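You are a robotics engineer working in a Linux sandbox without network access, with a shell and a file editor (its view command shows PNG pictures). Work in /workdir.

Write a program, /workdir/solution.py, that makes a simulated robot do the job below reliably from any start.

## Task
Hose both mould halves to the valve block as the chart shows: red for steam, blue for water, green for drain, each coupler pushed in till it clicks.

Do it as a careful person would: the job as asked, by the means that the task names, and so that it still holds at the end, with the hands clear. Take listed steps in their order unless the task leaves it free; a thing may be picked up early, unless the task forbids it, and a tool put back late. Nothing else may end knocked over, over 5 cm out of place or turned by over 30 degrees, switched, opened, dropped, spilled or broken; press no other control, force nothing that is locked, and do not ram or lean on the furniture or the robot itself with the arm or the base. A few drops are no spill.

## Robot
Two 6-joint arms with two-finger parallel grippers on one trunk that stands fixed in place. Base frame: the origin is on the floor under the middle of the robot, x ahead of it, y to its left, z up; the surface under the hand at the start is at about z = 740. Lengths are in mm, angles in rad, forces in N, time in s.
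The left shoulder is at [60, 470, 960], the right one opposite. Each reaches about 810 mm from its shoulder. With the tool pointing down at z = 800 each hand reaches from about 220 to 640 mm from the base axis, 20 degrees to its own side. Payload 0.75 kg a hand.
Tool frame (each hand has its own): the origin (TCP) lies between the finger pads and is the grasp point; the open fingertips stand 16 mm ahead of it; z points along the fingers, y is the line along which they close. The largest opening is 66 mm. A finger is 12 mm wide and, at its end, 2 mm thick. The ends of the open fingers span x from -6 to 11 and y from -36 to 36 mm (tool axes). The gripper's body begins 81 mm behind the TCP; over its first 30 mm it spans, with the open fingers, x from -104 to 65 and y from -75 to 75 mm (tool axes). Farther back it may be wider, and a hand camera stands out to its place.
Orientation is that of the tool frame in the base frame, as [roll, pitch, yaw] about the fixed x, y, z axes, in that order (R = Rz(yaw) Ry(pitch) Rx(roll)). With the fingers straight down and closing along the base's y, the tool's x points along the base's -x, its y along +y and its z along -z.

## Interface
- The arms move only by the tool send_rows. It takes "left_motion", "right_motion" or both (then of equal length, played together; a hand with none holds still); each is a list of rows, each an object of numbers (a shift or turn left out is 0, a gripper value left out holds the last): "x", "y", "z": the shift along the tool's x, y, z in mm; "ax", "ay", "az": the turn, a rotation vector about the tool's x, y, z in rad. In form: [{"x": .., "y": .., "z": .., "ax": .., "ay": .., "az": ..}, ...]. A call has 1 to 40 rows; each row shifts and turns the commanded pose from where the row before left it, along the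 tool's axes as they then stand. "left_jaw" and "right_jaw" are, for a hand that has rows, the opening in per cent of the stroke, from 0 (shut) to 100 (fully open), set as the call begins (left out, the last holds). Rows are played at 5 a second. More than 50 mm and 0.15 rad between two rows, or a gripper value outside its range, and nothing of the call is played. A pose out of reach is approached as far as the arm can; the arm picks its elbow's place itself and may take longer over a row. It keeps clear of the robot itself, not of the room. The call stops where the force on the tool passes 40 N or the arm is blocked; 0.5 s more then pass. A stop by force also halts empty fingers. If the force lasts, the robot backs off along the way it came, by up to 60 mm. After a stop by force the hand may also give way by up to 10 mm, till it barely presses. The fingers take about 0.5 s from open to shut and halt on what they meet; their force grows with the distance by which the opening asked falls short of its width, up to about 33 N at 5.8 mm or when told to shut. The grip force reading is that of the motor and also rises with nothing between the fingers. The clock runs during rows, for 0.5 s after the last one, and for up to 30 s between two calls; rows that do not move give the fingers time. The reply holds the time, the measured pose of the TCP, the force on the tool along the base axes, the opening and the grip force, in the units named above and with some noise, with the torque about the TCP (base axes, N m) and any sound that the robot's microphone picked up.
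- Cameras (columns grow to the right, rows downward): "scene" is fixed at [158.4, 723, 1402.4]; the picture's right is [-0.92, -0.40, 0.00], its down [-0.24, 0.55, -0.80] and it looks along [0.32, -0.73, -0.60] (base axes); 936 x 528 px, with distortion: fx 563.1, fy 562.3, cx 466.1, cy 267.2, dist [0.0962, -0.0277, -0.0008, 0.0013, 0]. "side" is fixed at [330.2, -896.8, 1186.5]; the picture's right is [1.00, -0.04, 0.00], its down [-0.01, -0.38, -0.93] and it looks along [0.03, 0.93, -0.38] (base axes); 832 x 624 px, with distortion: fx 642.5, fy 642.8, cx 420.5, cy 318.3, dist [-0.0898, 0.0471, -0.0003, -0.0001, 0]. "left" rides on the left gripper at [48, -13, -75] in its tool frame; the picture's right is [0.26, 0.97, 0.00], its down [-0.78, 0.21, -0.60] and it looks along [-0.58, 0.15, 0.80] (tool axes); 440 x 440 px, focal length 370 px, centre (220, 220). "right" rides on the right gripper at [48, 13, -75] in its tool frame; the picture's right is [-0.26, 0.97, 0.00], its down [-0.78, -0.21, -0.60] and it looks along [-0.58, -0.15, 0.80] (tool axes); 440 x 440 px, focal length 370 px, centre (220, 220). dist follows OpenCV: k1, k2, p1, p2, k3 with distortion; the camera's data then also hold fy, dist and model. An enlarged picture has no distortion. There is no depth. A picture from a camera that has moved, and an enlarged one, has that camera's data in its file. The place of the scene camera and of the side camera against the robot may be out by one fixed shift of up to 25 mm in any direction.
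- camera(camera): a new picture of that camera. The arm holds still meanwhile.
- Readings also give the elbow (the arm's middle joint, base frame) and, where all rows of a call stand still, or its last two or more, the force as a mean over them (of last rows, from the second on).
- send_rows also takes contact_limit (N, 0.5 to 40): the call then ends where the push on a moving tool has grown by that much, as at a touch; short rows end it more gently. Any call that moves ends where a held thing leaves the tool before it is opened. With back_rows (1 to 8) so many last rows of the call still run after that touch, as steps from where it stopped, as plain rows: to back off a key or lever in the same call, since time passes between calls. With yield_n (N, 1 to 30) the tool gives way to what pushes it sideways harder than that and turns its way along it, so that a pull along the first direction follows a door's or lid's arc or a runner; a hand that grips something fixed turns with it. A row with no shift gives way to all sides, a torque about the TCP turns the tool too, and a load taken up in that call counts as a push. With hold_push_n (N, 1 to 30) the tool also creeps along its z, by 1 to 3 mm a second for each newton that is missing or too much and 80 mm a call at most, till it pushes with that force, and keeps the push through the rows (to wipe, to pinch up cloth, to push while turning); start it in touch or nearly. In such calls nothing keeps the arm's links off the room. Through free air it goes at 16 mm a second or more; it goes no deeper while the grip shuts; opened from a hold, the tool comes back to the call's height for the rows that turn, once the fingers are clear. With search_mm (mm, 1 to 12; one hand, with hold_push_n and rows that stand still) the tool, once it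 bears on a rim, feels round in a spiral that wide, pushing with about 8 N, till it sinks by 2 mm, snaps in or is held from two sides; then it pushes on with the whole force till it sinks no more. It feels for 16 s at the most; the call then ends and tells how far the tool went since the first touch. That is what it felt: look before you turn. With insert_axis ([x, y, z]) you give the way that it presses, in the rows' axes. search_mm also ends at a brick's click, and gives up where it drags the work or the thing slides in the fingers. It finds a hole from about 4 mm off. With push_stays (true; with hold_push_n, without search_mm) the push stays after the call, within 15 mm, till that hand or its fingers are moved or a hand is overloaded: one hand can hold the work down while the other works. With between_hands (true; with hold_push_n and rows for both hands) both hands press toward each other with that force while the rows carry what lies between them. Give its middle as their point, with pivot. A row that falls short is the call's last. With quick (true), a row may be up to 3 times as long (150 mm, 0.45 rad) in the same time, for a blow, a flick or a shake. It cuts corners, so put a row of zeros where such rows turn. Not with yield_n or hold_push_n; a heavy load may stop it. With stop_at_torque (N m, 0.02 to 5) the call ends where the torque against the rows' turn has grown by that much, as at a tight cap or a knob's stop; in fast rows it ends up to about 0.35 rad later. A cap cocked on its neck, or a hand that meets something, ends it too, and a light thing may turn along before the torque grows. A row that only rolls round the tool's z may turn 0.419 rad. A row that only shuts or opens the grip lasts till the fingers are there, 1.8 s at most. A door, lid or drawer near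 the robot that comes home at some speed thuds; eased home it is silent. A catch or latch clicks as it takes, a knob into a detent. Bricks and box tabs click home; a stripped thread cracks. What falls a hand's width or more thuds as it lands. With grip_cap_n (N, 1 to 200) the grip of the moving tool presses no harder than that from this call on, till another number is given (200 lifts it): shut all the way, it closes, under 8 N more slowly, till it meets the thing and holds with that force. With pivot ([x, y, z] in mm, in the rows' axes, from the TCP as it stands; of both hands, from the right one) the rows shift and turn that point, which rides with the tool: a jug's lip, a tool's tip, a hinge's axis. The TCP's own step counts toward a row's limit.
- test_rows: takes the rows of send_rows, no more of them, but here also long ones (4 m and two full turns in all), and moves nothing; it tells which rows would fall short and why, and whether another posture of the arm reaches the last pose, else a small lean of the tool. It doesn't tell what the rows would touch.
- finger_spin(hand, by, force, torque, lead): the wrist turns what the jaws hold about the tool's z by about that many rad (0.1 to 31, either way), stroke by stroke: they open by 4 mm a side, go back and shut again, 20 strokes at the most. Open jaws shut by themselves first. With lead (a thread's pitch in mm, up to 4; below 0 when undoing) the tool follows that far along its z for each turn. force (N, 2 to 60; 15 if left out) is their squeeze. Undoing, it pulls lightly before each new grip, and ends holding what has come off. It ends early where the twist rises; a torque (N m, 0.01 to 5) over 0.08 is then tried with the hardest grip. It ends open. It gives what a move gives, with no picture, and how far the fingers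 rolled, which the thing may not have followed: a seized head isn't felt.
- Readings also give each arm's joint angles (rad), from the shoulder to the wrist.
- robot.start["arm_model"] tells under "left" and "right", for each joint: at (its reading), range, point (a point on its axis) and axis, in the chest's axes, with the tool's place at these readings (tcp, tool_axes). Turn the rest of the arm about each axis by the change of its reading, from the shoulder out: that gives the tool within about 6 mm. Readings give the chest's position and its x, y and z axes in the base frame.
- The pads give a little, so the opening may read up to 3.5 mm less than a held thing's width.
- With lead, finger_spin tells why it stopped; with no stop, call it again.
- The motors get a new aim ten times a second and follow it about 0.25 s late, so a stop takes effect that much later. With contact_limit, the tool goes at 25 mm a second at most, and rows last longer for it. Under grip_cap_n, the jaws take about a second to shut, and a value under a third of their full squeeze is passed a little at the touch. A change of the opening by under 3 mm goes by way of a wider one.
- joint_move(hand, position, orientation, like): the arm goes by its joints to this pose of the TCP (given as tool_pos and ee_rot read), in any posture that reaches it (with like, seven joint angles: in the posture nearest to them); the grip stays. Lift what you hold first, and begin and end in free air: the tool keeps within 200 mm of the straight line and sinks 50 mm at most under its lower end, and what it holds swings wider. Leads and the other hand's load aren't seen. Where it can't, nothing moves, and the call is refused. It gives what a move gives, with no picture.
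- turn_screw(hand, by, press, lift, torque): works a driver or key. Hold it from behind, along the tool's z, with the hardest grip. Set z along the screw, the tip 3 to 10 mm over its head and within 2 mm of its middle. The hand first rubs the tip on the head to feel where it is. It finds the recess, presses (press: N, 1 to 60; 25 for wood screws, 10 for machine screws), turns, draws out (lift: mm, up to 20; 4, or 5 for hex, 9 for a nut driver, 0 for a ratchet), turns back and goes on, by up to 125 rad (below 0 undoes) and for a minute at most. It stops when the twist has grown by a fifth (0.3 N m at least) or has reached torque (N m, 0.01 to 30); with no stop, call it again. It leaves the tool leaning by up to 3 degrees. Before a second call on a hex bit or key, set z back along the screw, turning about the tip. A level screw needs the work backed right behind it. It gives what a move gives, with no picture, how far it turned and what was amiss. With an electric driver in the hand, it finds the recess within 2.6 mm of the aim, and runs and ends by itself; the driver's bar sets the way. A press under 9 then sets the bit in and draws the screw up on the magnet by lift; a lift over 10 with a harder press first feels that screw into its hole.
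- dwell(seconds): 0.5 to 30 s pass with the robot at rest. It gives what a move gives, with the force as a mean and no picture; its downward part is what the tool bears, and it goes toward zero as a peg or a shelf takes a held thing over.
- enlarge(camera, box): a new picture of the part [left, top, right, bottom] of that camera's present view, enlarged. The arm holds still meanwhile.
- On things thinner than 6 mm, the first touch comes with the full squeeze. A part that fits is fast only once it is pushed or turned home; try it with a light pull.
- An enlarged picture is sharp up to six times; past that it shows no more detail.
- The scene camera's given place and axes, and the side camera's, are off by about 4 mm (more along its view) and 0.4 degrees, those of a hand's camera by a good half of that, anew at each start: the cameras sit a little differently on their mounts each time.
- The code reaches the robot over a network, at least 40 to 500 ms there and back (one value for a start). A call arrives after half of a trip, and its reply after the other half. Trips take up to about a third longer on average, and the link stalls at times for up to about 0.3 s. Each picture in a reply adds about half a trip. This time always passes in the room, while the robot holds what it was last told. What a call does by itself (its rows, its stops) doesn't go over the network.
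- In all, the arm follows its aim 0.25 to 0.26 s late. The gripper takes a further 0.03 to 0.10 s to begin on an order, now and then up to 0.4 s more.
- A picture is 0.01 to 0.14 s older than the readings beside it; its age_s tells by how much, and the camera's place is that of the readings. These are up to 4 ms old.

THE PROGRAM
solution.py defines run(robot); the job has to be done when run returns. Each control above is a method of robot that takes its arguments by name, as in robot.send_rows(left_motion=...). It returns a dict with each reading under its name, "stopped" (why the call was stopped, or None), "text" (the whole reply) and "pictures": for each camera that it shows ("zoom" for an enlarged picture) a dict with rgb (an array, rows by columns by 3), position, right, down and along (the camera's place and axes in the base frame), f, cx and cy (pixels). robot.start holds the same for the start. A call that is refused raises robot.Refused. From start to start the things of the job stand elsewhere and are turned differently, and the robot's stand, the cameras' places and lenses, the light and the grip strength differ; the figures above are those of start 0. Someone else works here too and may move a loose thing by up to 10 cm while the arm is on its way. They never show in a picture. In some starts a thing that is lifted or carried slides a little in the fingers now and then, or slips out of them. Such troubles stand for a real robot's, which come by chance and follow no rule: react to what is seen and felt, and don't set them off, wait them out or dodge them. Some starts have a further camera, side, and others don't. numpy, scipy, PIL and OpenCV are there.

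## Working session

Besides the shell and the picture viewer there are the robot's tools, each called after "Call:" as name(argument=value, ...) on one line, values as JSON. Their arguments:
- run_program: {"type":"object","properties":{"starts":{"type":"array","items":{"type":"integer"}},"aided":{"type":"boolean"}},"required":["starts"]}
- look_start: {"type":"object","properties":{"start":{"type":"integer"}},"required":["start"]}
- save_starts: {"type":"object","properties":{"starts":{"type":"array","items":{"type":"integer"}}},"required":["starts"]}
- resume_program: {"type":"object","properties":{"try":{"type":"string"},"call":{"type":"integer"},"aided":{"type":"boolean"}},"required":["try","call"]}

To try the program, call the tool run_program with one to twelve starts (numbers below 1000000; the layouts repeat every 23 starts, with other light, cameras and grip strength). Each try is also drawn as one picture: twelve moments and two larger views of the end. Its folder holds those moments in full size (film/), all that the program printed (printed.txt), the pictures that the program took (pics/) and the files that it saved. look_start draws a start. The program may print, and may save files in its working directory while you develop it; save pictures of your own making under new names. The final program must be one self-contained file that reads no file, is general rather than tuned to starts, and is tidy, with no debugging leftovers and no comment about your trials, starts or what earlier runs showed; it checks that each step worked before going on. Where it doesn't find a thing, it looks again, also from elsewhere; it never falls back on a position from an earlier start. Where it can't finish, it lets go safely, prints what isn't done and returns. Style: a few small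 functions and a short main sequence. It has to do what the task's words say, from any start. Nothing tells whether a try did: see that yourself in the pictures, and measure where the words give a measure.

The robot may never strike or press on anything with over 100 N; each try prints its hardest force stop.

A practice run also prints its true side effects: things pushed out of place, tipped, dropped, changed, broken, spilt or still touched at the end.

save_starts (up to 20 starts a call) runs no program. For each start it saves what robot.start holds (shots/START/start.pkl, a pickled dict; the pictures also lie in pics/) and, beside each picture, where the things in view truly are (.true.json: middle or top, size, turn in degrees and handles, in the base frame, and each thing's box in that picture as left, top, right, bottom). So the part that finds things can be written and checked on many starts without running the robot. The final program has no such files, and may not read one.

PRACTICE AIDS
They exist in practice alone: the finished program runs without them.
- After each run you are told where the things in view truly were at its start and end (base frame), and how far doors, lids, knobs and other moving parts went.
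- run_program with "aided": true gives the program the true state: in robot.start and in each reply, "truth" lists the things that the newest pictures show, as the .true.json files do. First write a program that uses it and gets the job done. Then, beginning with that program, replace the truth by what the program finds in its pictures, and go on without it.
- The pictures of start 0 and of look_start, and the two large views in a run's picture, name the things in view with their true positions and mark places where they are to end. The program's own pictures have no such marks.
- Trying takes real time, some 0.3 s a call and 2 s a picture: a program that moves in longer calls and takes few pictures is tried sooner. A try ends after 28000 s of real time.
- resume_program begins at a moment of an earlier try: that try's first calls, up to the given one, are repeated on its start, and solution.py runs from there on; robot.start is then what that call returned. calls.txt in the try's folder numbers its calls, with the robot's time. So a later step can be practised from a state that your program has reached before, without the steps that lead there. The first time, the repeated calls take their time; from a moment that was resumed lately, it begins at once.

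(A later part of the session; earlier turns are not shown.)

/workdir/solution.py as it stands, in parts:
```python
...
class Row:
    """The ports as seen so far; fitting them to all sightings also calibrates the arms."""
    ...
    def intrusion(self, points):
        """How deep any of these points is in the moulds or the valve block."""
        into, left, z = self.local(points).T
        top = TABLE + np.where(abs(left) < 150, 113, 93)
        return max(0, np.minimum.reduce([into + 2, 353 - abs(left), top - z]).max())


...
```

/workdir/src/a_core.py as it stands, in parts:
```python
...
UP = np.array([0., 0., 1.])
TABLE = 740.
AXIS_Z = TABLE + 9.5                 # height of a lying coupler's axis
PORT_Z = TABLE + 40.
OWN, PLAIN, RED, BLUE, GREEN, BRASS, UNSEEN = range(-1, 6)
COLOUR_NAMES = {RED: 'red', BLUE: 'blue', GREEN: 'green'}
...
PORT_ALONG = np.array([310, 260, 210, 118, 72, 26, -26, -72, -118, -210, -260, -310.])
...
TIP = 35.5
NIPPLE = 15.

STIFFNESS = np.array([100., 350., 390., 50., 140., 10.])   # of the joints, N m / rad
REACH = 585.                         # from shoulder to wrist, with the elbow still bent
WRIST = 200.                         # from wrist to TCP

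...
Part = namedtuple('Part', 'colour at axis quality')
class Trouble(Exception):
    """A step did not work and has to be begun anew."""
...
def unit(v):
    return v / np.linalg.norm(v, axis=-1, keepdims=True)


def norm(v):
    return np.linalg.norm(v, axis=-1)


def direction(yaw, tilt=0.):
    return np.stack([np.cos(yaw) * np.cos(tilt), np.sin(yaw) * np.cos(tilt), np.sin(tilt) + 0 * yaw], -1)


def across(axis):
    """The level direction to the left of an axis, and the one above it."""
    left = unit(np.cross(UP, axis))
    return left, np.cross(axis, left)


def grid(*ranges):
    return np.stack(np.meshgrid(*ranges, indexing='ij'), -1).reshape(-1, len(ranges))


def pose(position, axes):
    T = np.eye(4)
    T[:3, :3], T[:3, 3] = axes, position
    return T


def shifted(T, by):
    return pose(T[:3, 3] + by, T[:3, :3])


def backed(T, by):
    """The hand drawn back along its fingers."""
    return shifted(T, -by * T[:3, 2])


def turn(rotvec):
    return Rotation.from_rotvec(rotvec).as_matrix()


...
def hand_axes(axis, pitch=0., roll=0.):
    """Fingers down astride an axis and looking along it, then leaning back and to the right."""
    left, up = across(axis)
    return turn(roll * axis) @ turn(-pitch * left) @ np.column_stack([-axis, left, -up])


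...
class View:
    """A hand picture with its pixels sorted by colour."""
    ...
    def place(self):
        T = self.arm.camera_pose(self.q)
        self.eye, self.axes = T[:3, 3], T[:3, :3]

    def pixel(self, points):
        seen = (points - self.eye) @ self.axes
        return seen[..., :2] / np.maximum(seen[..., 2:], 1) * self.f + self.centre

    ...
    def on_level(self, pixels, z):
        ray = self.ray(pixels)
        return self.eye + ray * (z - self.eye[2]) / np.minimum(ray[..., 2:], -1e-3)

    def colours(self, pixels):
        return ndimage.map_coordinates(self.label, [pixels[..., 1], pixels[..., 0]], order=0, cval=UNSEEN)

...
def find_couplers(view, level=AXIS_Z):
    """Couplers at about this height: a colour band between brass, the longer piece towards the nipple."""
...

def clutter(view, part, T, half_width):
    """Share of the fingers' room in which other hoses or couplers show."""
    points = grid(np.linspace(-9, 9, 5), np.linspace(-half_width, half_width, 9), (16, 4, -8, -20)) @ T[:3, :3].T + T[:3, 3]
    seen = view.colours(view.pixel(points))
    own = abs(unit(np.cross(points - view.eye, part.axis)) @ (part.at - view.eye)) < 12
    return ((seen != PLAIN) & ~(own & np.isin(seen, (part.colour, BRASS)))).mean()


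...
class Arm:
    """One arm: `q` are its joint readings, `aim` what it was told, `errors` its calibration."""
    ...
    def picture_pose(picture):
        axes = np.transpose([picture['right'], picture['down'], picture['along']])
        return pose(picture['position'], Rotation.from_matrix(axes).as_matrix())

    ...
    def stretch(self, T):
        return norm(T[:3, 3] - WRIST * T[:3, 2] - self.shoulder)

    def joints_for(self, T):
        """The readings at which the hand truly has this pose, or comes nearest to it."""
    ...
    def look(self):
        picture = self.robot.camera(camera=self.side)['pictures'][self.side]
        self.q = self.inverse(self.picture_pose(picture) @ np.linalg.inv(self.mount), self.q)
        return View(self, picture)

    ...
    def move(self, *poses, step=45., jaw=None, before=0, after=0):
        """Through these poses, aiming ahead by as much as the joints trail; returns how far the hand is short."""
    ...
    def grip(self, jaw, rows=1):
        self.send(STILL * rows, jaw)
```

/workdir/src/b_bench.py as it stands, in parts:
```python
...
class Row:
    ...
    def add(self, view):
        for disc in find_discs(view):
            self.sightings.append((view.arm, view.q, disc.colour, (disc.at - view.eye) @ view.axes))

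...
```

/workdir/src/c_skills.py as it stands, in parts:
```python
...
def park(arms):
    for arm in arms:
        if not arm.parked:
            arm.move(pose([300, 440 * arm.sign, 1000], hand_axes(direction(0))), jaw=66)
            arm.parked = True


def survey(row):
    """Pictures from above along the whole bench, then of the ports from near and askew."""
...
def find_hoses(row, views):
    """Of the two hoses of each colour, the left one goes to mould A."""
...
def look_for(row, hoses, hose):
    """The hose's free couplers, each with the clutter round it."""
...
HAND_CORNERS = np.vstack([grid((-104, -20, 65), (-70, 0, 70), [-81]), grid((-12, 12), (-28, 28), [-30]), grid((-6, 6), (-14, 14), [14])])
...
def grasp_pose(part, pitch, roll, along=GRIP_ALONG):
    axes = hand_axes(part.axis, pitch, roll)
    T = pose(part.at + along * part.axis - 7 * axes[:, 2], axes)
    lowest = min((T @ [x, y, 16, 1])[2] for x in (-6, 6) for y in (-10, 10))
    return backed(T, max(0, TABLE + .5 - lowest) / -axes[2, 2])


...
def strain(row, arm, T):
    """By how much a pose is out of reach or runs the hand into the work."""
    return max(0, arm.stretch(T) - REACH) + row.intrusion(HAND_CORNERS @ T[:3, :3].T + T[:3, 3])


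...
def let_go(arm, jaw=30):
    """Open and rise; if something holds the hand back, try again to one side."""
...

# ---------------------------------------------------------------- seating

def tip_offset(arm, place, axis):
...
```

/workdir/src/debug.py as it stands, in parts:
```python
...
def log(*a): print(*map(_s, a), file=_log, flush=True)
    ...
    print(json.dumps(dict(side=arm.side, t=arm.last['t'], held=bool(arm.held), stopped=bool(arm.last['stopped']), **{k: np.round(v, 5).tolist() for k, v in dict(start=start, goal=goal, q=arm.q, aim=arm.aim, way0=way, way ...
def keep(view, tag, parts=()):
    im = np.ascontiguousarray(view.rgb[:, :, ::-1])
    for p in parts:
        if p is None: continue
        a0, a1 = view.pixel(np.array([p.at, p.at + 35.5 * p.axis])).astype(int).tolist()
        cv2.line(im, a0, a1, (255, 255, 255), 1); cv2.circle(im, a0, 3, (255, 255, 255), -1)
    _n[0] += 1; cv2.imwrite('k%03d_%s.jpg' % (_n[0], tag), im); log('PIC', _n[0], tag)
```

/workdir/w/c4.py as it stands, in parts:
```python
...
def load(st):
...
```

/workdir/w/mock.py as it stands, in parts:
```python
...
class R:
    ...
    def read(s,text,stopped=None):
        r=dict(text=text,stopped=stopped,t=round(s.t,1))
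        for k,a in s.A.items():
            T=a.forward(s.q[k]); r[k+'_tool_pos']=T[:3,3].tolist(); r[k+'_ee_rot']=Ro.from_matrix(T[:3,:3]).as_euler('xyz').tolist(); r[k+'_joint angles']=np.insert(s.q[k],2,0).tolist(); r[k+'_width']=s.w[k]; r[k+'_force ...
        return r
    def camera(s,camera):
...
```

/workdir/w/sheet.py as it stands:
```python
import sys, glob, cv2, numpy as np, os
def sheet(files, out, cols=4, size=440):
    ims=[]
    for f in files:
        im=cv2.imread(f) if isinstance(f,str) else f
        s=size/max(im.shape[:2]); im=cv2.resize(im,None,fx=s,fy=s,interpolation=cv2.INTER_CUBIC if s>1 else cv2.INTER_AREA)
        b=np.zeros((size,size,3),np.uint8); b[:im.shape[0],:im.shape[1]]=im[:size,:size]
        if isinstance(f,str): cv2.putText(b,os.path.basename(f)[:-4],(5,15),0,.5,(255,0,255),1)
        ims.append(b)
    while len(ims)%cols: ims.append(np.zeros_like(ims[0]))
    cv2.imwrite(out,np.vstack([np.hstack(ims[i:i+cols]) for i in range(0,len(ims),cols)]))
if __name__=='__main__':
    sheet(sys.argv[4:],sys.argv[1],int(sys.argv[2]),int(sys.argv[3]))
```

```bash
cd /workdir && grep -h '^survey' runs/01[0-5]_start*/log.txt | cut -c1-110 | sed 's/survey \[[^]]*\]//' | sort | awk '{print $1,$2,$3,$4}' | head -40; python3 - <<'E'
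import json,glob
names=set()
for s in range(23):
    for f in glob.glob('/workdir/shots/%d/pics/*.true.json'%s):
        d=json.load(open(f))
        for t in d: names.add(t['name'])
print(names)
E
grep -h '^close' runs/015_start*/log.txt | python3 -c "
import sys,re,numpy as np
D=[]
for l in sys.stdin:
    m=re.findall(r'<[RGB] \[([^\]]*)\]',l)
    if len(m)==2: D.append(np.array(m[1].split(),float)-np.array(m[0].split(),float))
D=np.array(D); print(len(D)); print(np.percentile(np.linalg.norm(D[:,:2],axis=1),[50,75,90,95])); print(np.percentile(D[:,2],[5,25,50,75,95]))"
```

```text
[512.38 -21.03 -0. 0.34
[515.2 -22.14 -0.01 -0.1
[515.22 -22.13 -0.01 -0.04
[518.33 136.36 0.01 0.25
[519.75 29.51 0. -0.65
[519.83 83.78 0. 0.2
[520.57 28.63 0. -0.8
[528.44 -15.89 0.01 -0.13
[566.89 32.58 0. 0.03
[567.83 76.17 -0.01 0.02
[568.71 127.17 -0.01 -0.23
[569.25 27.03 -0. 0.04
[569.8 26.86 -0.01 -0.12
[571.53 134.06 0.01 -0.35
[571.6 134.19 0. -0.37
166
[0.77130114 1.29972009 2.37732092 3.64218492]
[-1.075 -0.4    0.1    0.8    4.1  ]Traceback (most recent call last):
  File "<stdin>", line 6, in <module>
TypeError: string indices must be integers, not 'str'
```

```bash
cd /workdir && cp -r src w/src_015 && python3 - <<'E'
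import re
p='/workdir/src/a_core.py'; s=open(p).read()
s=s.replace('''PORT_Z = TABLE + 40.
''','''HOSE_Z = TABLE + 5.
PORT_Z = TABLE + 40.
''')
s=s.replace('''NIPPLE = 15.
''','''NIPPLE = 15.
TAIL = 22.
HOSE_LENGTH = 385.
PACE = 7.                            # between the points of a traced hose
''')
s=s.replace('''def across(axis):''','''def bearing(v):
    return np.arctan2(v[..., 1], v[..., 0])


def across(axis):''')
s=s.replace('''def clutter(view, part, T, half_width):''','''def trace(view, part):
    """The first two thirds of the hose behind a coupler, followed under other hoses too."""
    inside = cv2.distanceTransform(np.uint8(view.label == part.colour), cv2.DIST_L2, 3)
    start = view.on_level(view.pixel(part.at - TAIL * part.axis), HOSE_Z)
    paths = (start + np.outer((-4, 0, 4), across(part.axis)[0]))[:, None]
    yaws, scores = np.full(3, bearing(-part.axis)), np.zeros(3)
    for _ in range(int(.67 * HOSE_LENGTH / PACE)):
        parent, bend = np.repeat(np.arange(len(paths)), 9), np.tile(np.linspace(-.4, .4, 9), len(paths))
        yaws = yaws[parent] + bend
        ends = paths[parent, -1] + PACE * direction(yaws)
        pixels = view.pixel(ends)
        middle = np.minimum(ndimage.map_coordinates(inside, pixels.T[::-1], order=1) / 5, 1)
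        scores = scores[parent] + middle - .7 * (view.colours(pixels) == PLAIN) - 3 * bend ** 2
        best = np.argsort(-scores)
        best = best[np.sort(np.unique((np.c_[ends, 14 * yaws][best] / 2).round(), axis=0, return_index=True)[1])[:300]]
        paths, yaws, scores = np.concatenate([paths[parent], ends[:, None]], 1)[best], yaws[best], scores[best]
    return paths[0]


def clutter(view, part, T, half_width):''')
open(p,'w').write(s)
E
cat > w/t6.py <<'E'
# trace test on raw pictures: python3 w/t6.py out.jpg pics...
import sys, pickle, json, numpy as np, importlib.util, os, cv2, time
files=[os.path.abspath(f) for f in sys.argv[2:]]; out=os.path.abspath(sys.argv[1])
sys.path.insert(0,'/workdir/w'); from sheet import sheet
os.chdir('/workdir/w/mock')
spec=importlib.util.spec_from_file_location('S','/workdir/solution.py'); S=importlib.util.module_from_spec(spec); spec.loader.exec_module(S)
print(open('/workdir/w/t2.py').read())
E
cat w/t2.py
```

```text
# detection test on saved hand pictures: python3 w/t2.py out.jpg files...
import sys, json, time
exec(open('src/a_core.py').read())
class A:
    q=None
    def camera_pose(self,q): return Arm.picture_pose(self.p)
tiles=[]
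for f in sys.argv[2:]:
    p=json.load(open(f[:-4]+'.json')); p['rgb']=cv2.imread(f)[:,:,::-1]
    import glob,os
    side='left' if 'left' in f else 'right'
    first=cv2.imread(sorted(glob.glob(os.path.dirname(f)+'/*_%s.png'%side))[0])[:,:,::-1]
    near=first[:140].reshape(-1,3).astype(float)
    a=A(); a.p=p; a.white=np.median(near[near.sum(1)>=np.median(near.sum(1))],0)
    v=View(a,p); t=time.time(); found=find_couplers(v); t=time.time()-t
    im=np.ascontiguousarray(p['rgb'][:,:,::-1])
    for g,sc,part,lk in getattr(v,'notes',[]):
        ok=any(part is x for x in found)
        a0,a1=v.pixel(np.array([part.at,part.at+35*part.axis])).astype(int)
        col={1:(0,0,255),2:(255,0,0),3:(0,160,0)}[part.colour]
        cv2.line(im,tuple(a0),tuple(a1),(255,255,255) if ok else (0,0,0),1); cv2.circle(im,tuple(a0),3,(255,255,255) if ok else (0,0,0),-1)
        cv2.putText(im,'%d/%d/%d z%d'%(sc*100,lk*100,part.quality*100,part.at[2]-740),(int(a1[0])-45,int(a1[1])+12),0,.42,col,1,cv2.LINE_AA)
    cv2.putText(im,'%s %.1fs'%(f[9:].replace('/pics',''),t),(2,435),0,.45,(255,0,255),1)
    tiles.append(im)
while len(tiles)%4: tiles.append(0*tiles[0])
cv2.imwrite(sys.argv[1],np.vstack([np.hstack(tiles[i:i+4]) for i in range(0,len(tiles),4)]))
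```

```bash
cd /workdir && cat > w/t6.py <<'E'
# trace test on saved hand pictures: python3 w/t6.py out.jpg run:k ...
import sys, json, time, glob, os
exec(open('src/a_core.py').read())
class A:
    q=None
    def camera_pose(self,q): return Arm.picture_pose(self.p)
tiles=[]
for a in sys.argv[2:]:
    run,k=a.split(':'); fs=sorted(f for f in glob.glob('runs/%s/pics/*.png'%run) if not os.path.basename(f).startswith('000') and ('left' in f or 'right' in f))
    f=fs[12+int(k)-1]
    p=json.load(open(f[:-4]+'.json')); p['rgb']=cv2.imread(f)[:,:,::-1]
    side='left' if 'left' in f else 'right'
    first=cv2.imread(sorted(glob.glob(os.path.dirname(f)+'/*_%s.png'%side))[0])[:,:,::-1]
    near=first[:140].reshape(-1,3).astype(float)
    b=A(); b.p=p; b.white=np.median(near[near.sum(1)>=np.median(near.sum(1))],0)
    v=View(b,p); found=find_couplers(v); t=time.time()
    im=np.ascontiguousarray(p['rgb'][:,:,::-1])
    for part in found:
        m,tp=v.on_level(v.pixel(np.array([part.at,part.at+TIP*part.axis])),AXIS_Z); part=part._replace(at=m,axis=unit(tp-m))
        P=v.pixel(trace(v,part))
        for i,q in enumerate(P): cv2.circle(im,tuple(q.round().astype(int).tolist()),3 if i%5==0 else 1,(255,255,255) if i%5 else (0,255,255),-1)
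    cv2.putText(im,'%s %.2fs'%(a,time.time()-t),(2,435),0,.45,(255,0,255),1)
    tiles.append(im)
while len(tiles)%4: tiles.append(0*tiles[0])
cv2.imwrite(sys.argv[1],np.vstack([np.hstack(tiles[i:i+4]) for i in range(0,len(tiles),4)]))
E
python3 w/t6.py w/s.jpg 015_start4:69 015_start8:79 015_start7:18 015_start7:24 015_start7:46 015_start7:68 015_start7:85 015_start6:71 015_start6:81 015_start1:37 015_start1:42 015_start5:71
```

```text
(no output)
```

View /workdir/w/s.jpg

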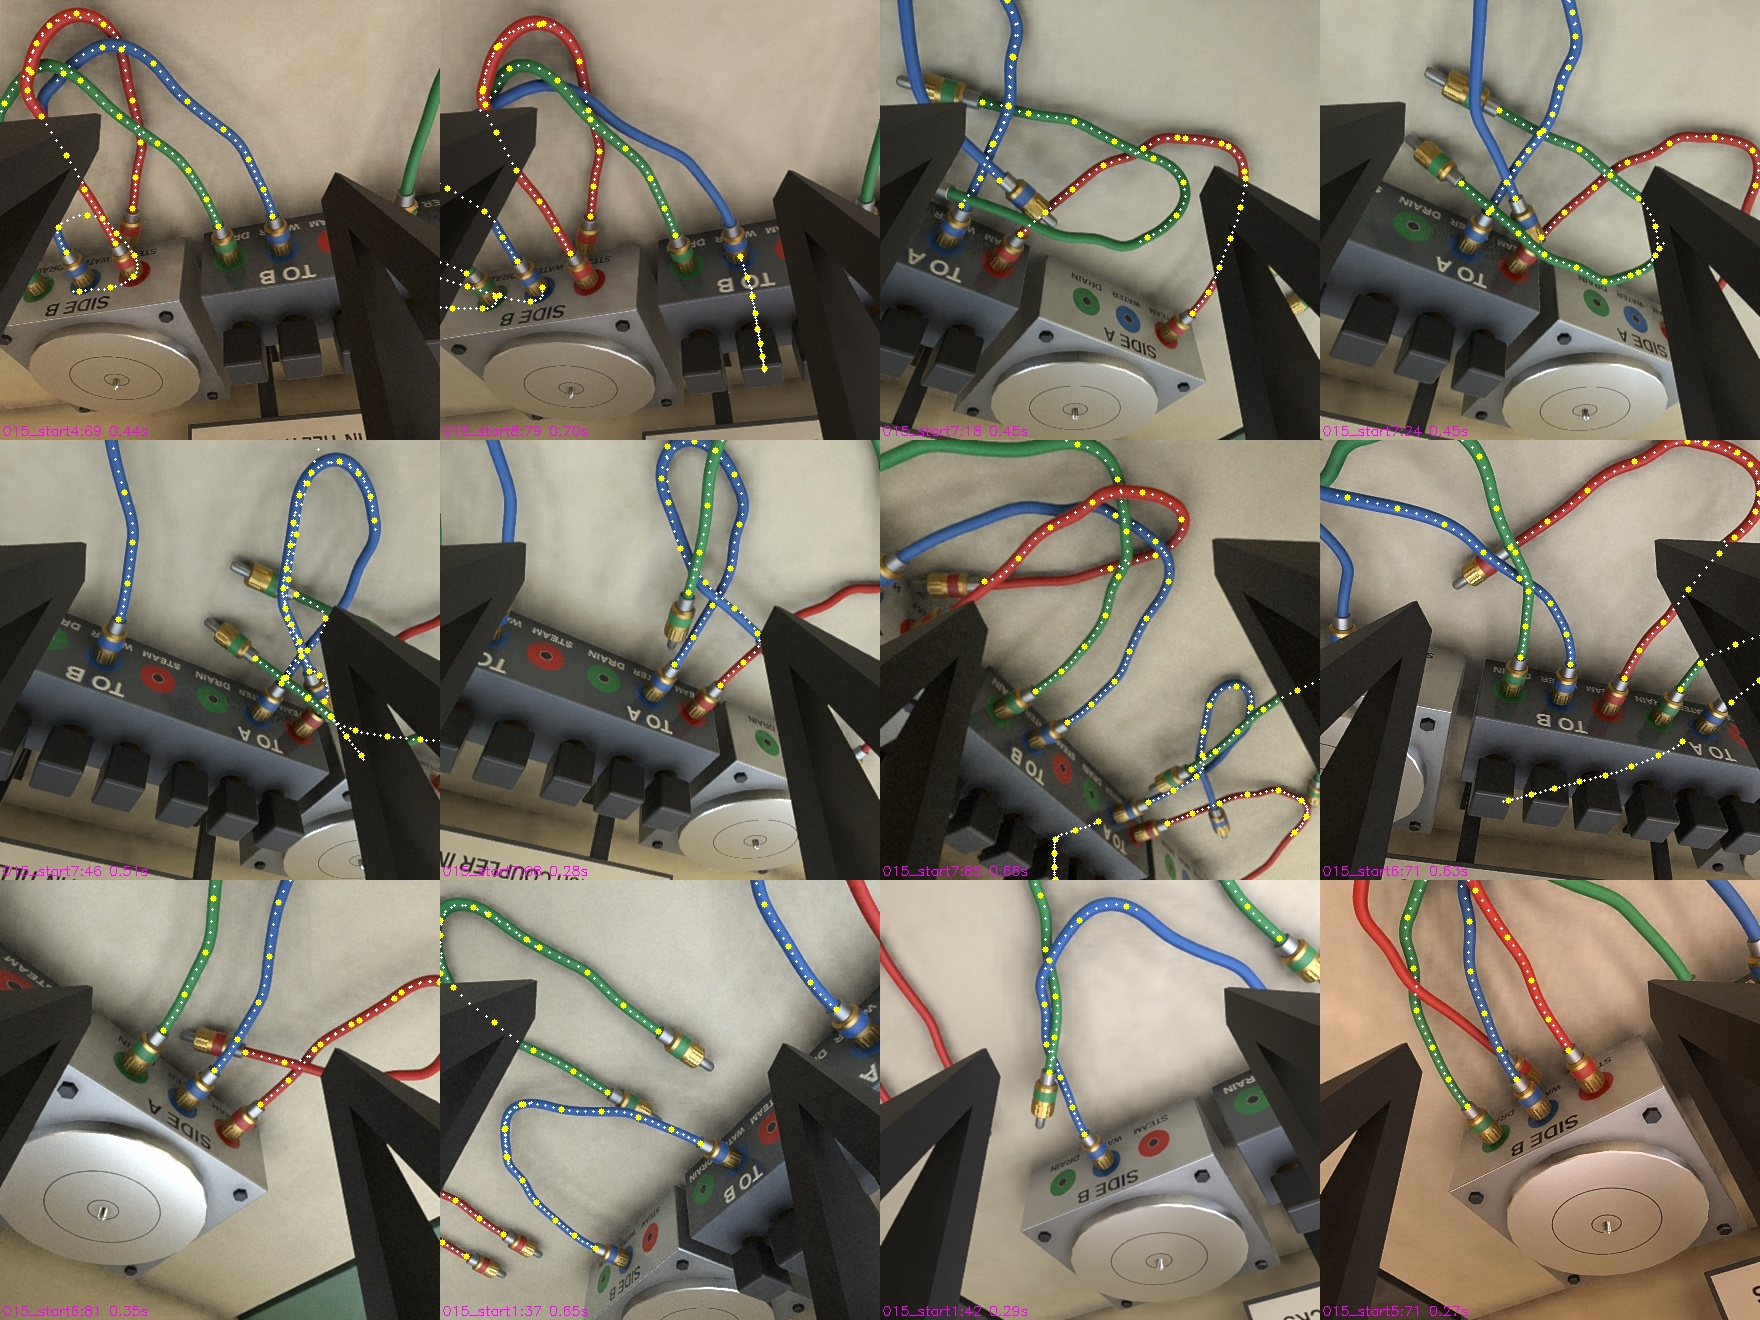

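```bash
cd /workdir && python3 - <<'E'
p='/workdir/src/a_core.py'; s=open(p).read()
s=s.replace('''    return paths[0]
''','''    lost = np.convolve(np.isin(view.colours(view.pixel(paths[0])), (PLAIN, UNSEEN)), np.ones(3))[2:] == 3
    return paths[0][:np.r_[lost, True].argmax()]
''')
open(p,'w').write(s)
p='/workdir/src/c_skills.py'; s=open(p).read()
s=s.replace('''# ---------------------------------------------------------------- seating
''','''# ---------------------------------------------------------------- laying a hose out

def hose_view(row, arm, point, axis):
    """A picture from straight above, with the axis running between the fingers."""
    forward = axis * np.sign(axis @ (point - arm.shoulder))
    poses = []
    for pitch in np.arange(-.4, .6, .1):
        axes = hand_axes(forward, pitch)
        poses.append(pose(point - axes @ (arm.mount @ np.r_[340 * unit(np.array([0, -.22, 1])), 1])[:3], axes))
    arm.move(min(poses, key=lambda T: strain(row, arm, T)), jaw=66, after=1)
    return arm.look()


def hose_grips(row, arm, view, part, wanted):
    """Cost, pose and length up to the coupler, for the places where the hose might be taken."""
    path = trace(view, part)
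    keep(view, 'hose', [part], path)  #D
    for k in range(3, len(path) - 2):
        axis = unit(path[k - 2] - path[k + 2])
        along, aside = grid(np.arange(-8, 9, 2), np.arange(-18, 19, 2)).T
        seen = view.colours(view.pixel(path[k] + np.outer(along, axis) + np.outer(aside, across(axis)[0])))
        mess = (seen != part.colour)[abs(aside) < 3].mean() + (seen != PLAIN)[abs(aside) > 7].mean()
        for way, pitch, roll in grid((1, -1), (0, .3, -.3), (0, .3, -.3)):
            T = grasp_pose(Part(part.colour, path[k], way * axis, 0), pitch, roll, 0)
            wrap = max(0, abs(arm.joints_for(T)[5]) - 2.4)
            yield abs(k * PACE - wanted) / 100 + 5 * mess + strain(row, arm, T) / 10 + abs(pitch) + abs(roll) + wrap, T, k * PACE


def lay_out(row, hose, parts):
    """Lift the hose clear of the others and lay it on top, its free couplers before the gap between its ports."""
    middle = np.mean([part.at for part in parts], 0)
    axis = unit(sum(part.axis for part in parts))
    wanted = HOSE_LENGTH / 2 if len(hose.open) == 2 else 50
    side = np.sign(PORT_ALONG[hose.ports[0]])
    arm = row.arms[int(side < 0)]
    park(other for other in row.arms if other is not arm)
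    view = hose_view(row, arm, middle - .65 * wanted * axis, axis)
    cost, T, length = min((grip for part in parts for grip in hose_grips(row, arm, view, part, wanted)), key=lambda grip: grip[0])
    log('HOSE GRIP', cost, T[:3, 3], T[:3, 2], length)  #D
    arm.move(backed(T, 60), backed(T, 30), jaw=26)
    arm.move(T, step=15)
    arm.move(T)
    arm.grip(0, 2)
    if not 5 < arm.width < 12:
        raise Trouble('the fingers closed on %.0f mm, which is no hose' % arm.width)
    chord = (middle - T[:3, 3]) * [1, 1, 0]
    axes = turn((row.layout[2] - bearing(chord)) * UP) @ hand_axes(-unit(T[:3, 0] * [1, 1, 0]))
    gap = PORT_ALONG[list(hose.ports)].mean()
    top = length + 90
    arm.move(shifted(T, 30 * UP), shifted(T, top / 2 * UP), step=25); snap(arm)
    arm.move(shifted(T, top * UP), step=25); snap(arm)
    arm.move(pose(row.place(-120, gap) + top * UP, axes), step=25, after=2); snap(arm)
    reach = TAIL + .9 * length
    for angle in (1.2, .8, .4, 0):
        arm.move(pose(row.place(-85 - reach * np.cos(angle), gap) + (10 + reach * np.sin(angle)) * UP, axes), step=20); snap(arm)
    let_go(arm)
    hose.spot = row.place(-85, gap)


# ---------------------------------------------------------------- seating
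''')
s=s.replace('''    return max(0, arm.stretch(T) - REACH) + row.intrusion(HAND_CORNERS @ T[:3, :3].T + T[:3, 3])''','''    corners = HAND_CORNERS @ T[:3, :3].T + T[:3, 3]
    crowding = max(0, 100 - norm((corners - arm.shoulder)[:, :2]).min())
    return max(0, arm.stretch(T) - REACH) + crowding + row.intrusion(corners)''')
s=s.replace('''out of reach or runs the hand into the work.''','''out of reach or runs the hand into the work or the arm's own foot.''')
open(p,'w').write(s)
p='/workdir/src/debug.py'; s=open(p).read()
s=s.replace("def keep(view, tag, parts=()):","def keep(view, tag, parts=(), path=()):")
s=s.replace("    _n[0] += 1;","    for q in path: cv2.circle(im, view.pixel(q).round().astype(int).tolist(), 1, (255, 255, 255), -1)\n    _n[0] += 1;")
s+='''def snap(arm):
    _n[0] += 1; cv2.imwrite('k%03d_scene.jpg' % _n[0], np.ascontiguousarray(arm.robot.camera(camera='scene')['pictures']['scene']['rgb'][:, :, ::-1])); log('PIC', _n[0], 'scene')
'''
open(p,'w').write(s)
E
cat > src/x_exp.py <<'E'

def run(robot):
    row = Row([Arm(robot, 'left'), Arm(robot, 'right')])
    hoses = find_hoses(row, survey(row))
    for hose in (hoses[0], hoses[2], hoses[4], hoses[5]):
        try:
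            found = look_for(row, hoses, hose)
            lay_out(row, hose, [p for p, _ in found])
            look_for(row, hoses, hose)
        except Trouble as t:
            log('FAILED', t); print(t)
            for a in row.arms: let_go(a)
    park(row.arms)
E
./build.sh && cat src/x_exp.py >> solution.py; python3 - <<'E'
import os,time,pickle,importlib.util,numpy as np
os.chdir('/workdir/w/mock')
spec=importlib.util.spec_from_file_location('S','/workdir/solution.py'); S=importlib.util.module_from_spec(spec); spec.loader.exec_module(S)
class R: pass
r=R(); r.start=pickle.load(open('/workdir/shots/0/start.pkl','rb')); a=S.Arm(r,'left')
T=S.pose([300,300,752],S.hand_axes(S.direction(1))); t=time.time()
for _ in range(20): a.joints_for(T)
print((time.time()-t)/20)
E
```

```text
1093 solution.py
0.002306210994720459
```

Call:
run_program(starts=[3,7,5,20])

```text
start 3: the program ran to its end; ended at 156 s after 112 calls; force stops 1, the hardest at 40 N; side effects: none; picture: runs/016_start3/film.png
truly, at the start (base frame, mm): green hose middle [385.0, 454.0, 745.0]; green coupler middle [503.0, 429.0, 749.0], turned -120.0 degrees; green coupler middle [467.0, 366.0, 749.0], turned -120.0 degrees; red hose middle [343.0, 137.0, 745.0]; red coupler middle [445.0, 202.0, 749.0], turned -75.0 degrees; red coupler middle [464.0, 132.0, 749.0], turned -75.0 degrees; blue hose middle [334.0, -29.0, 745.0]; blue coupler middle [394.0, 76.0, 749.0], turned -47.0 degrees; blue coupler middle [442.0, 25.0, 749.0], turned -46.0 degrees; green hose middle [345.0, -49.0, 753.0]; green coupler middle [458.0, -75.0, 750.0], turned -118.0 degrees; green coupler middle [447.0, -99.0, 750.0], turned -99.0 degrees; blue hose middle [350.0, -294.0, 745.0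]; blue coupler middle [439.0, -213.0, 749.0], turned -65.0 degrees; blue coupler middle [469.0, -279.0, 749.0], turned -65.0 degrees; red hose middle [331.0, -420.0, 745.0]
truly, at the end (base frame, mm): green hose middle [317.0, 77.0, 749.0]; green coupler middle [438.0, 94.0, 749.0], turned -103.0 degrees; green coupler middle [413.0, -8.0, 750.0], turned -114.0 degrees; red hose middle [319.0, 188.0, 745.0]; red coupler middle [432.0, 213.0, 749.0], turned -96.0 degrees; red coupler middle [436.0, 164.0, 749.0], turned -84.0 degrees; blue hose middle [343.0, -37.0, 745.0]; blue coupler middle [403.0, 69.0, 749.0], turned -51.0 degrees; blue coupler middle [470.0, -11.0, 750.0], turned -63.0 degrees; green hose middle [345.0, -53.0, 752.0]; green coupler middle [459.0, -76.0, 750.0], turned -115.0 degrees; green coupler middle [448.0, -98.0, 750.0], turned -97.0 degrees; blue hose middle [350.0, -296.0, 745.0]; blue coupler middle [442.0, -212.0, 749.0], turned -63.0 degrees; blue coupler middle [466.0, -282.0, 749.0], turned -63.0 degrees; red hose middle [322.0, -144.0, 746.0]
the fingers closed on 15 mm, which is no hose

start 7: the program ran to its end; ended at 155 s after 81 calls; force stops 0; side effects: none; picture: runs/016_start7/film.png
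truly, at the start (base frame, mm): green hose middle [305.0, 534.0, 745.0]; green coupler middle [423.0, 559.0, 749.0], turned -95.0 degrees; green coupler middle [416.0, 487.0, 749.0], turned -95.0 degrees; red hose middle [362.0, 371.0, 745.0]; red coupler middle [458.0, 452.0, 749.0], turned -67.0 degrees; red coupler middle [482.0, 364.0, 749.0], turned -74.0 degrees; blue hose middle [423.0, 95.0, 764.0]; blue coupler middle [414.0, 203.0, 751.0], turned -159.0 degrees; blue coupler middle [447.0, 202.0, 751.0], turned 158.0 degrees; green hose middle [388.0, 220.0, 757.0]; green coupler middle [464.0, 146.0, 751.0], turned 62.0 degrees; green coupler middle [448.0, 124.0, 753.0], turned 14.0 degrees; blue hose middle [261.0, -38.0, 745.0]; blue coupler middle [382.0, -40.0, 749.0], turned -108.0 degrees; blue coupler middle [359.0, -109.0, 749.0], turned -108.0 degrees; red hose middle [285.0, -229.0, 745.0]
truly, at the end (base frame, mm): green hose middle [305.0, 534.0, 745.0]; green coupler middle [423.0, 559.0, 749.0], turned -95.0 degrees; green coupler middle [416.0, 487.0, 749.0], turned -95.0 degrees; red hose middle [320.0, 335.0, 745.0]; red coupler middle [433.0, 366.0, 749.0], turned -93.0 degrees; red coupler middle [436.0, 307.0, 749.0], turned -86.0 degrees; blue hose middle [422.0, 95.0, 764.0]; blue coupler middle [414.0, 203.0, 751.0], turned -159.0 degrees; blue coupler middle [447.0, 202.0, 751.0], turned 158.0 degrees; green hose middle [388.0, 220.0, 757.0]; green coupler middle [464.0, 146.0, 751.0], turned 62.0 degrees; green coupler middle [448.0, 124.0, 752.0], turned 14.0 degrees; blue hose middle [261.0, -38.0, 745.0]; blue coupler middle [382.0, -40.0, 749.0], turned -108.0 degrees; blue coupler middle [359.0, -109.0, 749.0], turned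 -108.0 degrees; red hose middle [285.0, -229.0, 745.0]
the fingers closed on 0 mm, which is no hose
the fingers closed on 0 mm, which is no hose
the fingers closed on 0 mm, which is no hose

start 5: the program ran to its end; ended at 125 s after 66 calls; force stops 0; side effects: none; picture: runs/016_start5/film.png
truly, at the start (base frame, mm): green hose middle [318.0, 417.0, 745.0]; green coupler middle [435.0, 390.0, 749.0], turned -120.0 degrees; green coupler middle [399.0, 328.0, 749.0], turned -120.0 degrees; red hose middle [283.0, 165.0, 745.0]; red coupler middle [370.0, 248.0, 749.0], turned -64.0 degrees; red coupler middle [402.0, 184.0, 749.0], turned -64.0 degrees; blue hose middle [280.0, 69.0, 745.0]; blue coupler middle [388.0, 121.0, 749.0], turned -82.0 degrees; blue coupler middle [399.0, 49.0, 749.0], turned -82.0 degrees; green hose middle [272.0, -45.0, 745.0]; green coupler middle [386.0, -6.0, 749.0], turned -88.0 degrees; green coupler middle [388.0, -78.0, 749.0], turned -88.0 degrees; blue hose middle [270.0, -165.0, 745.0]; blue coupler middle [384.0, -126.0, 749.0], turned -88.0 degrees; blue coupler middle [386.0, -198.0, 749.0], turned -88.0 degrees; red hose middle [353.0, -304.0, 745.0]
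truly, at the end (base frame, mm): green hose middle [318.0, 417.0, 745.0]; green coupler middle [435.0, 390.0, 749.0], turned -120.0 degrees; green coupler middle [399.0, 328.0, 749.0], turned -120.0 degrees; red hose middle [283.0, 165.0, 745.0]; red coupler middle [370.0, 248.0, 749.0], turned -64.0 degrees; red coupler middle [402.0, 184.0, 749.0], turned -64.0 degrees; blue hose middle [280.0, 69.0, 745.0]; blue coupler middle [388.0, 121.0, 749.0], turned -82.0 degrees; blue coupler middle [399.0, 49.0, 749.0], turned -82.0 degrees; green hose middle [272.0, -45.0, 745.0]; green coupler middle [386.0, -6.0, 749.0], turned -88.0 degrees; green coupler middle [388.0, -78.0, 749.0], turned -88.0 degrees; blue hose middle [270.0, -165.0, 745.0]; blue coupler middle [384.0, -126.0, 749.0], turned -88.0 degrees; blue coupler middle [386.0, -198.0, 749.0], turned -88.0 degrees; red hose middle [353.0, -304.0, 745.0]
the fingers closed on 0 mm, which is no hose
the fingers closed on 0 mm, which is no hose
the fingers closed on 0 mm, which is no hose
the fingers closed on 0 mm, which is no hose

start 20: the program ran to its end; ended at 177 s after 123 calls; force stops 0; side effects: none; picture: runs/016_start20/film.png
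truly, at the start (base frame, mm): green hose middle [403.0, 301.0, 745.0]; green coupler middle [481.0, 394.0, 750.0], turned -57.0 degrees; green coupler middle [520.0, 330.0, 749.0], turned -58.0 degrees; red hose middle [350.0, 331.0, 752.0]; red coupler middle [472.0, 339.0, 751.0], turned -106.0 degrees; red coupler middle [447.0, 253.0, 751.0], turned -112.0 degrees; blue hose middle [398.0, 123.0, 745.0]; blue coupler middle [519.0, 148.0, 749.0], turned -94.0 degrees; blue coupler middle [506.0, 76.0, 749.0], turned -93.0 degrees; green hose middle [321.0, 53.0, 745.0]; green coupler middle [438.0, 21.0, 749.0], turned -122.0 degrees; green coupler middle [398.0, -39.0, 749.0], turned -123.0 degrees; blue hose middle [358.0, -235.0, 745.0]; blue coupler middle [432.0, -140.0, 749.0], turned -55.0 degrees; blue coupler middle [473.0, -199.0, 749.0], turned -55.0 degrees; red hose middle [369.0, -432.0, 745.0]
truly, at the end (base frame, mm): green hose middle [362.0, 152.0, 752.0]; green coupler middle [459.0, 237.0, 750.0], turned -70.0 degrees; green coupler middle [484.0, 125.0, 750.0], turned -80.0 degrees; red hose middle [371.0, 229.0, 746.0]; red coupler middle [487.0, 259.0, 749.0], turned -94.0 degrees; red coupler middle [484.0, 192.0, 749.0], turned -90.0 degrees; blue hose middle [398.0, 123.0, 745.0]; blue coupler middle [519.0, 148.0, 749.0], turned -94.0 degrees; blue coupler middle [506.0, 76.0, 749.0], turned -93.0 degrees; green hose middle [321.0, 53.0, 745.0]; green coupler middle [438.0, 21.0, 749.0], turned -122.0 degrees; green coupler middle [398.0, -39.0, 749.0], turned -123.0 degrees; blue hose middle [354.0, -172.0, 745.0]; blue coupler middle [479.0, -176.0, 749.0], turned -111.0 degrees; blue coupler middle [433.0, -274.0, 749.0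], turned -125.0 degrees; red hose middle [369.0, -94.0, 749.0]
```

```bash
cd /workdir && ls runs/016_start3/k* | tr '\n' ' '; cd runs/016_start3; python3 - <<'E'
import glob,cv2,numpy as np
fs=sorted(glob.glob('k*scene.jpg'))[:7]+sorted(glob.glob('k*scene.jpg'))[14:16]
ims=[cv2.imread(f)[60:500,200:800] for f in fs]
while len(ims)%3: ims.append(0*ims[0])
cv2.imwrite('/workdir/w/s.jpg',np.vstack([np.hstack(ims[i:i+3]) for i in range(0,len(ims),3)]))
E
cd ../016_start5; grep -A8 'HOSE GRIP' log.txt | cut -c1-200 | head -42; python3 ../../w/sheet.py ../../w/s2.jpg 4 440 k*hose.jpg ../016_start7/k*hose.jpg ../016_start3/k*hose.jpg
```

```text
runs/016_start3/k001_over.jpg runs/016_start3/k002_hose.jpg runs/016_start3/k003_hose.jpg runs/016_start3/k004_scene.jpg runs/016_start3/k005_scene.jpg runs/016_start3/k006_scene.jpg runs/016_start3/k007_scene.jpg runs/016_start3/k008_scene.jpg runs/016_start3/k009_scene.jpg runs/016_start3/k010_scene.jpg runs/016_start3/k011_over.jpg runs/016_start3/k012_over.jpg runs/016_start3/k013_hose.jpg runs/016_start3/k014_hose.jpg runs/016_start3/k015_over.jpg runs/016_start3/k016_hose.jpg runs/016_start3/k017_hose.jpg runs/016_start3/k018_scene.jpg runs/016_start3/k019_scene.jpg runs/016_start3/k020_scene.jpg runs/016_start3/k021_scene.jpg runs/016_start3/k022_scene.jpg runs/016_start3/k023_scene.jpg runs/016_start3/k024_scene.jpg runs/016_start3/k025_over.jpg runs/016_start3/k026_over.jpg runs/016_start3/k027_over.jpg runs/016_start3/k028_over.jpg runs/016_start3/k029_hose.jpg runs/016_start3/k030_hose.jpg runs/016_start3/k031_scene.jpg runs/016_start3/k032_scene.jpg runs/016_start3/k033_scene.jpg runs/016_start3/k034_scene.jpg runs/016_start3/k035_scene.jpg runs/016_start3/k036_scene.jpg runs/016_start3/k037_scene.jpg runs/016_start3/k038_over.jpg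 HOSE GRIP 0.04 [214.82 127.66 756.5 ] [ 0.  0. -1.] 189.00
l t 37.10 at [224.  125.5 825.4] lag [  28   87   51  -18 -136  -67] F [-0.6 -0.1  2.3] w 25.80 left hand out of reach, approached as far as the arm can: row 12 (row 12: the arm would meet the robot's
   off [ 9.2 -2.2 38.9] [-0.2  0.4  5. ]
l t 38.30 at [219.5 129.5 806.6] lag [  44  176   71  -26 -216  -95] F [ 0.1 -1.1  2.7] w 25.80 left hand out of reach, approached as far as the arm can: row 2 (row 2: the arm would meet the robot's b
   off [ 4.7  1.8 50.1] [0.3 0.5 3.7]
l t 39.30 at [219.2 129.6 806.4] lag [  60  176   72  -34 -215  -96] F [1.  0.5 2.4] w 25.80 left hand out of reach, approached as far as the arm can: row 1 (row 1: the arm would meet the robot's body
   off [ 4.4  1.9 49.9] [0.3 0.5 3.7]
l t 40.70 at [218.9 130.  805.9] lag [  60  175   71  -36 -214  -85] F [ 0.5 -0.5  1.8] w 0.00
FAILED the fingers closed on 0 mm, which is no hose
--
HOSE GRIP 0.04 [ 192.   -160.12  756.5 ] [ 0.  0. -1.] 189.00
r t 62.70 at [ 213.3 -148.5  844.8] lag [  74   78  169  -74 -297 -290] F [ 3.   5.2 -1.6] w 25.80 right hand out of reach, approached as far as the arm can: row 13 (row 13: the arm would meet the rob
   off [21.3 11.6 58.3] [ -2.3   3.4 -22.1]
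r t 64.10 at [ 205.  -149.5  829.7] lag [  97  190  179 -108 -379 -304] F [0.9 1.  3.3] w 25.80 right hand out of reach, approached as far as the arm can: row 3 (row 3: the arm would meet the robot's 
   off [13.  10.6 73.2] [ -2.    3.1 -19.2]
r t 65.10 at [ 204.9 -149.6  829.6] lag [  97  190  179 -108 -379 -304] F [0.8 0.9 2.4] w 25.80
   off [12.9 10.5 73.1] [ -2.    3.1 -19.2]
r t 66.50 at [ 202.4 -148.8  828.9] lag [  89  188  179 -107 -379 -302] F [-0.2  1.5  3.1] w 0.00
FAILED the fingers closed on 0 mm, which is no hose
--
HOSE GRIP 0.04 [254.43 465.74 756.5 ] [ 0.  0. -1.] 196.00
l t 85.10 at [204.3 446.3 871.1] lag [ -35  529   37  -95 -578  -69] F [ 4.9 -1.8 -0.3] w 25.80 left hand out of reach, approached as far as the arm can: row 11 (row 11: the arm would meet the robot's
   off [-50.1 -19.4  84.6] [-2.4  3.8 -0.3]
l t 86.50 at [214.2 458.5 844.7] lag [ -24  581  -22 -120 -566  -46] F [ 0.3 -1.9  3.6] w 25.80
   off [-40.3  -7.3  88.2] [-2.8  1.3  2.7]
l t 87.60 at [233.6 460.5 844.1] lag [  -4  534  -40 -117 -515  -30] F [-3.8  0.9 -0.1] w 25.80
   off [-20.9  -5.3  87.6] [-2.3 -0.9  3.7]
l t 89.00 at [235.4 460.9 844.3] lag [  -2  535  -39 -117 -507  -31] F [-2.7 -1.4  0.5] w 0.00
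FAILED the fingers closed on 0 mm, which is no hose
--
HOSE GRIP 0.04 [ 274.64 -298.48  756.5 ] [ 0.  0. -1.] 189.00
r t 111.60 at [ 264.7 -281.   837.5] lag [ -19  218  -13  -43 -225 -378] F [2.1 0.6 2.7] w 25.80
   off [-9.9 17.4 51. ] [  1.1  -1.  -15.9]
r t 113.20 at [ 256.9 -304.8  802.4] lag [ -53  260  -76  -57 -196 -395] F [-0.2  2.1  3.4] w 25.80
   off [-17.8  -6.3  45.9] [  1.   -0.1 -18.8]
r t 114.30 at [ 268.3 -309.3  804. ] lag [ -39  258  -97  -38 -192 -393] F [-2.7 -2.4  0. ] w 25.80
   off [ -6.3 -10.8  47.5] [  1.   -1.3 -19.1]
r t 115.70 at [ 269.9 -309.1  803.8] lag [ -37  256  -96  -35 -186 -395] F [-1.8 -1.8  1.3] w 0.00
FAILED the fingers closed on 0 mm, which is no hose
```

View /workdir/w/s.jpg

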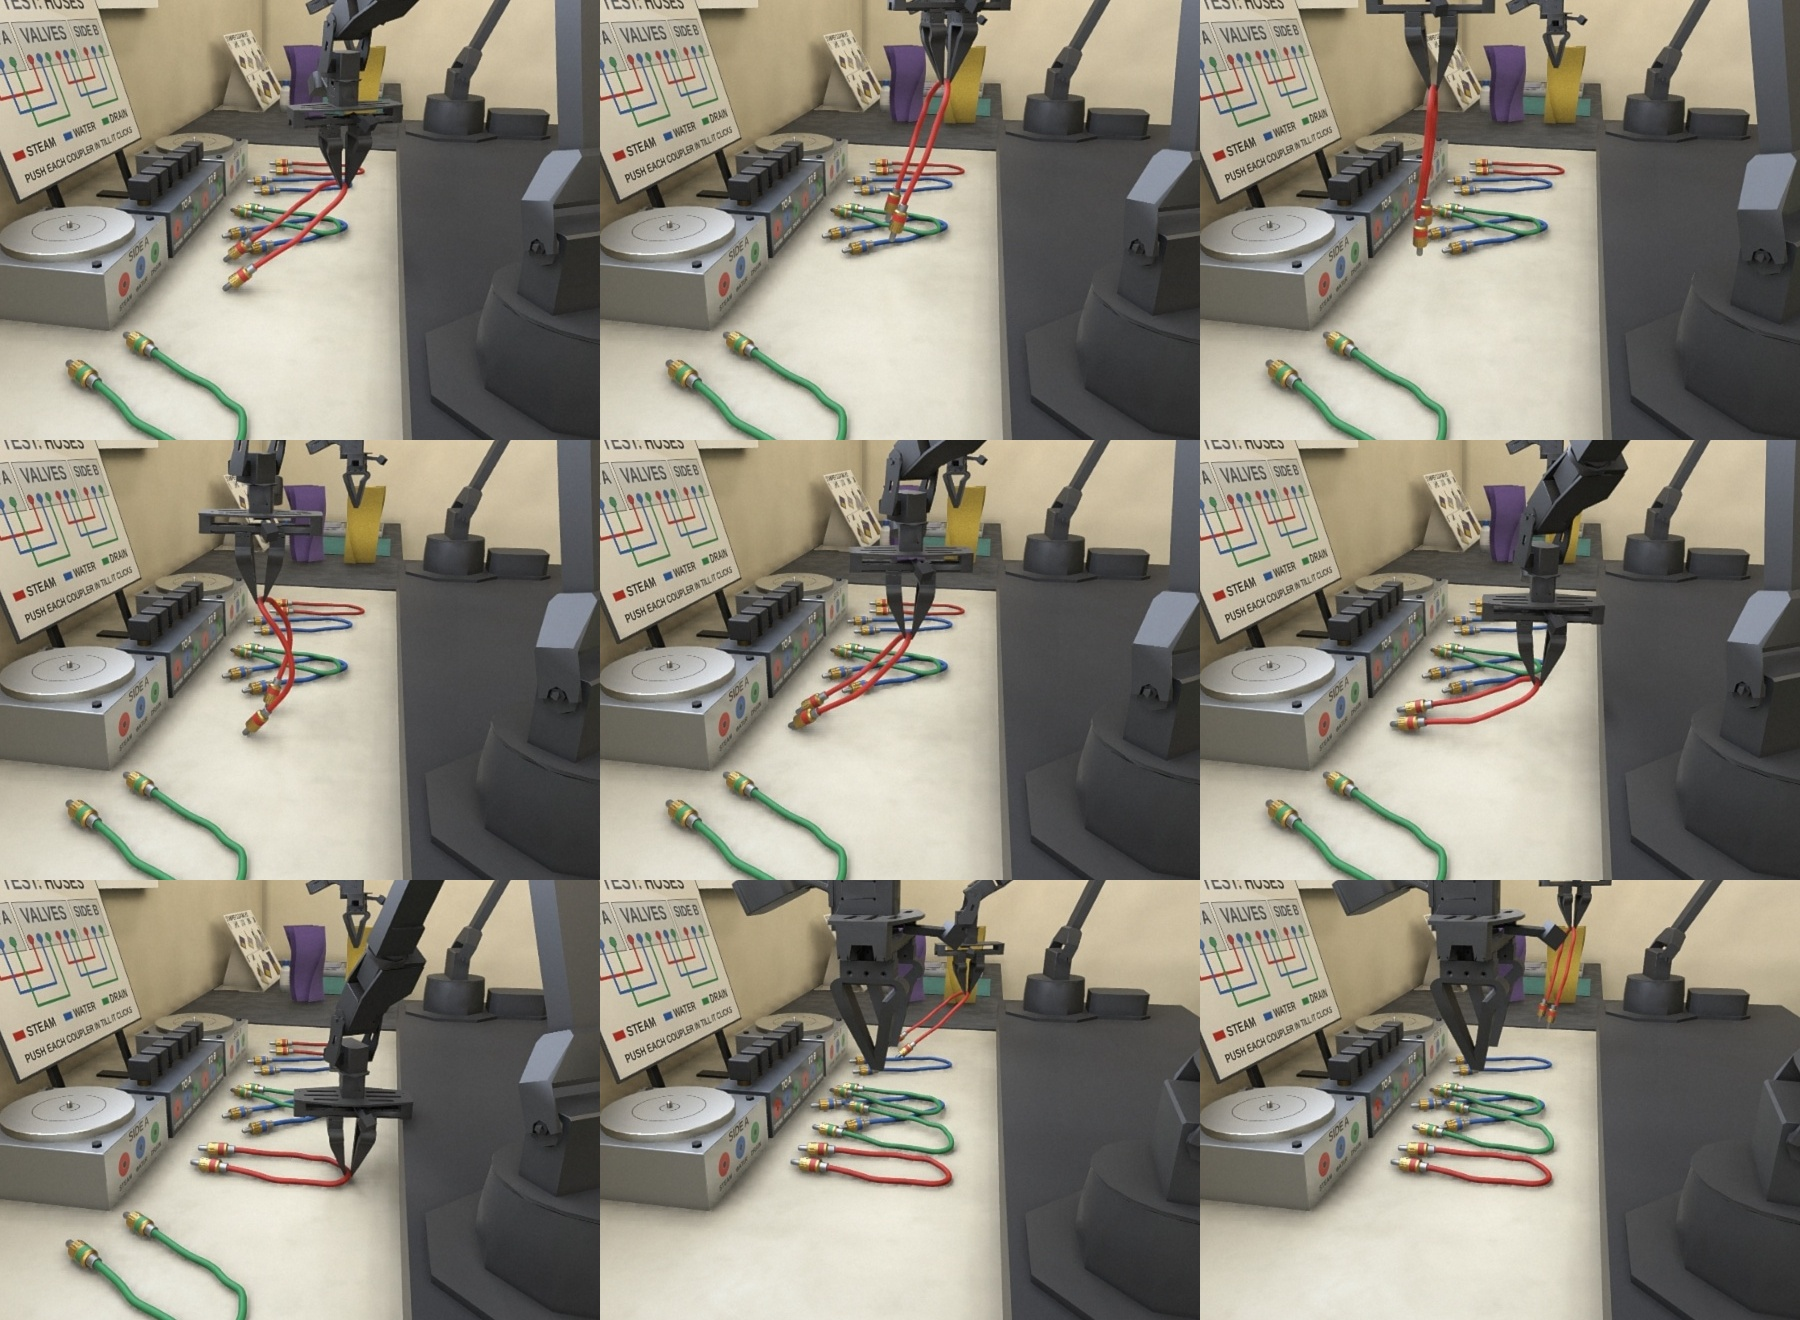

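View /workdir/w/s2.jpg

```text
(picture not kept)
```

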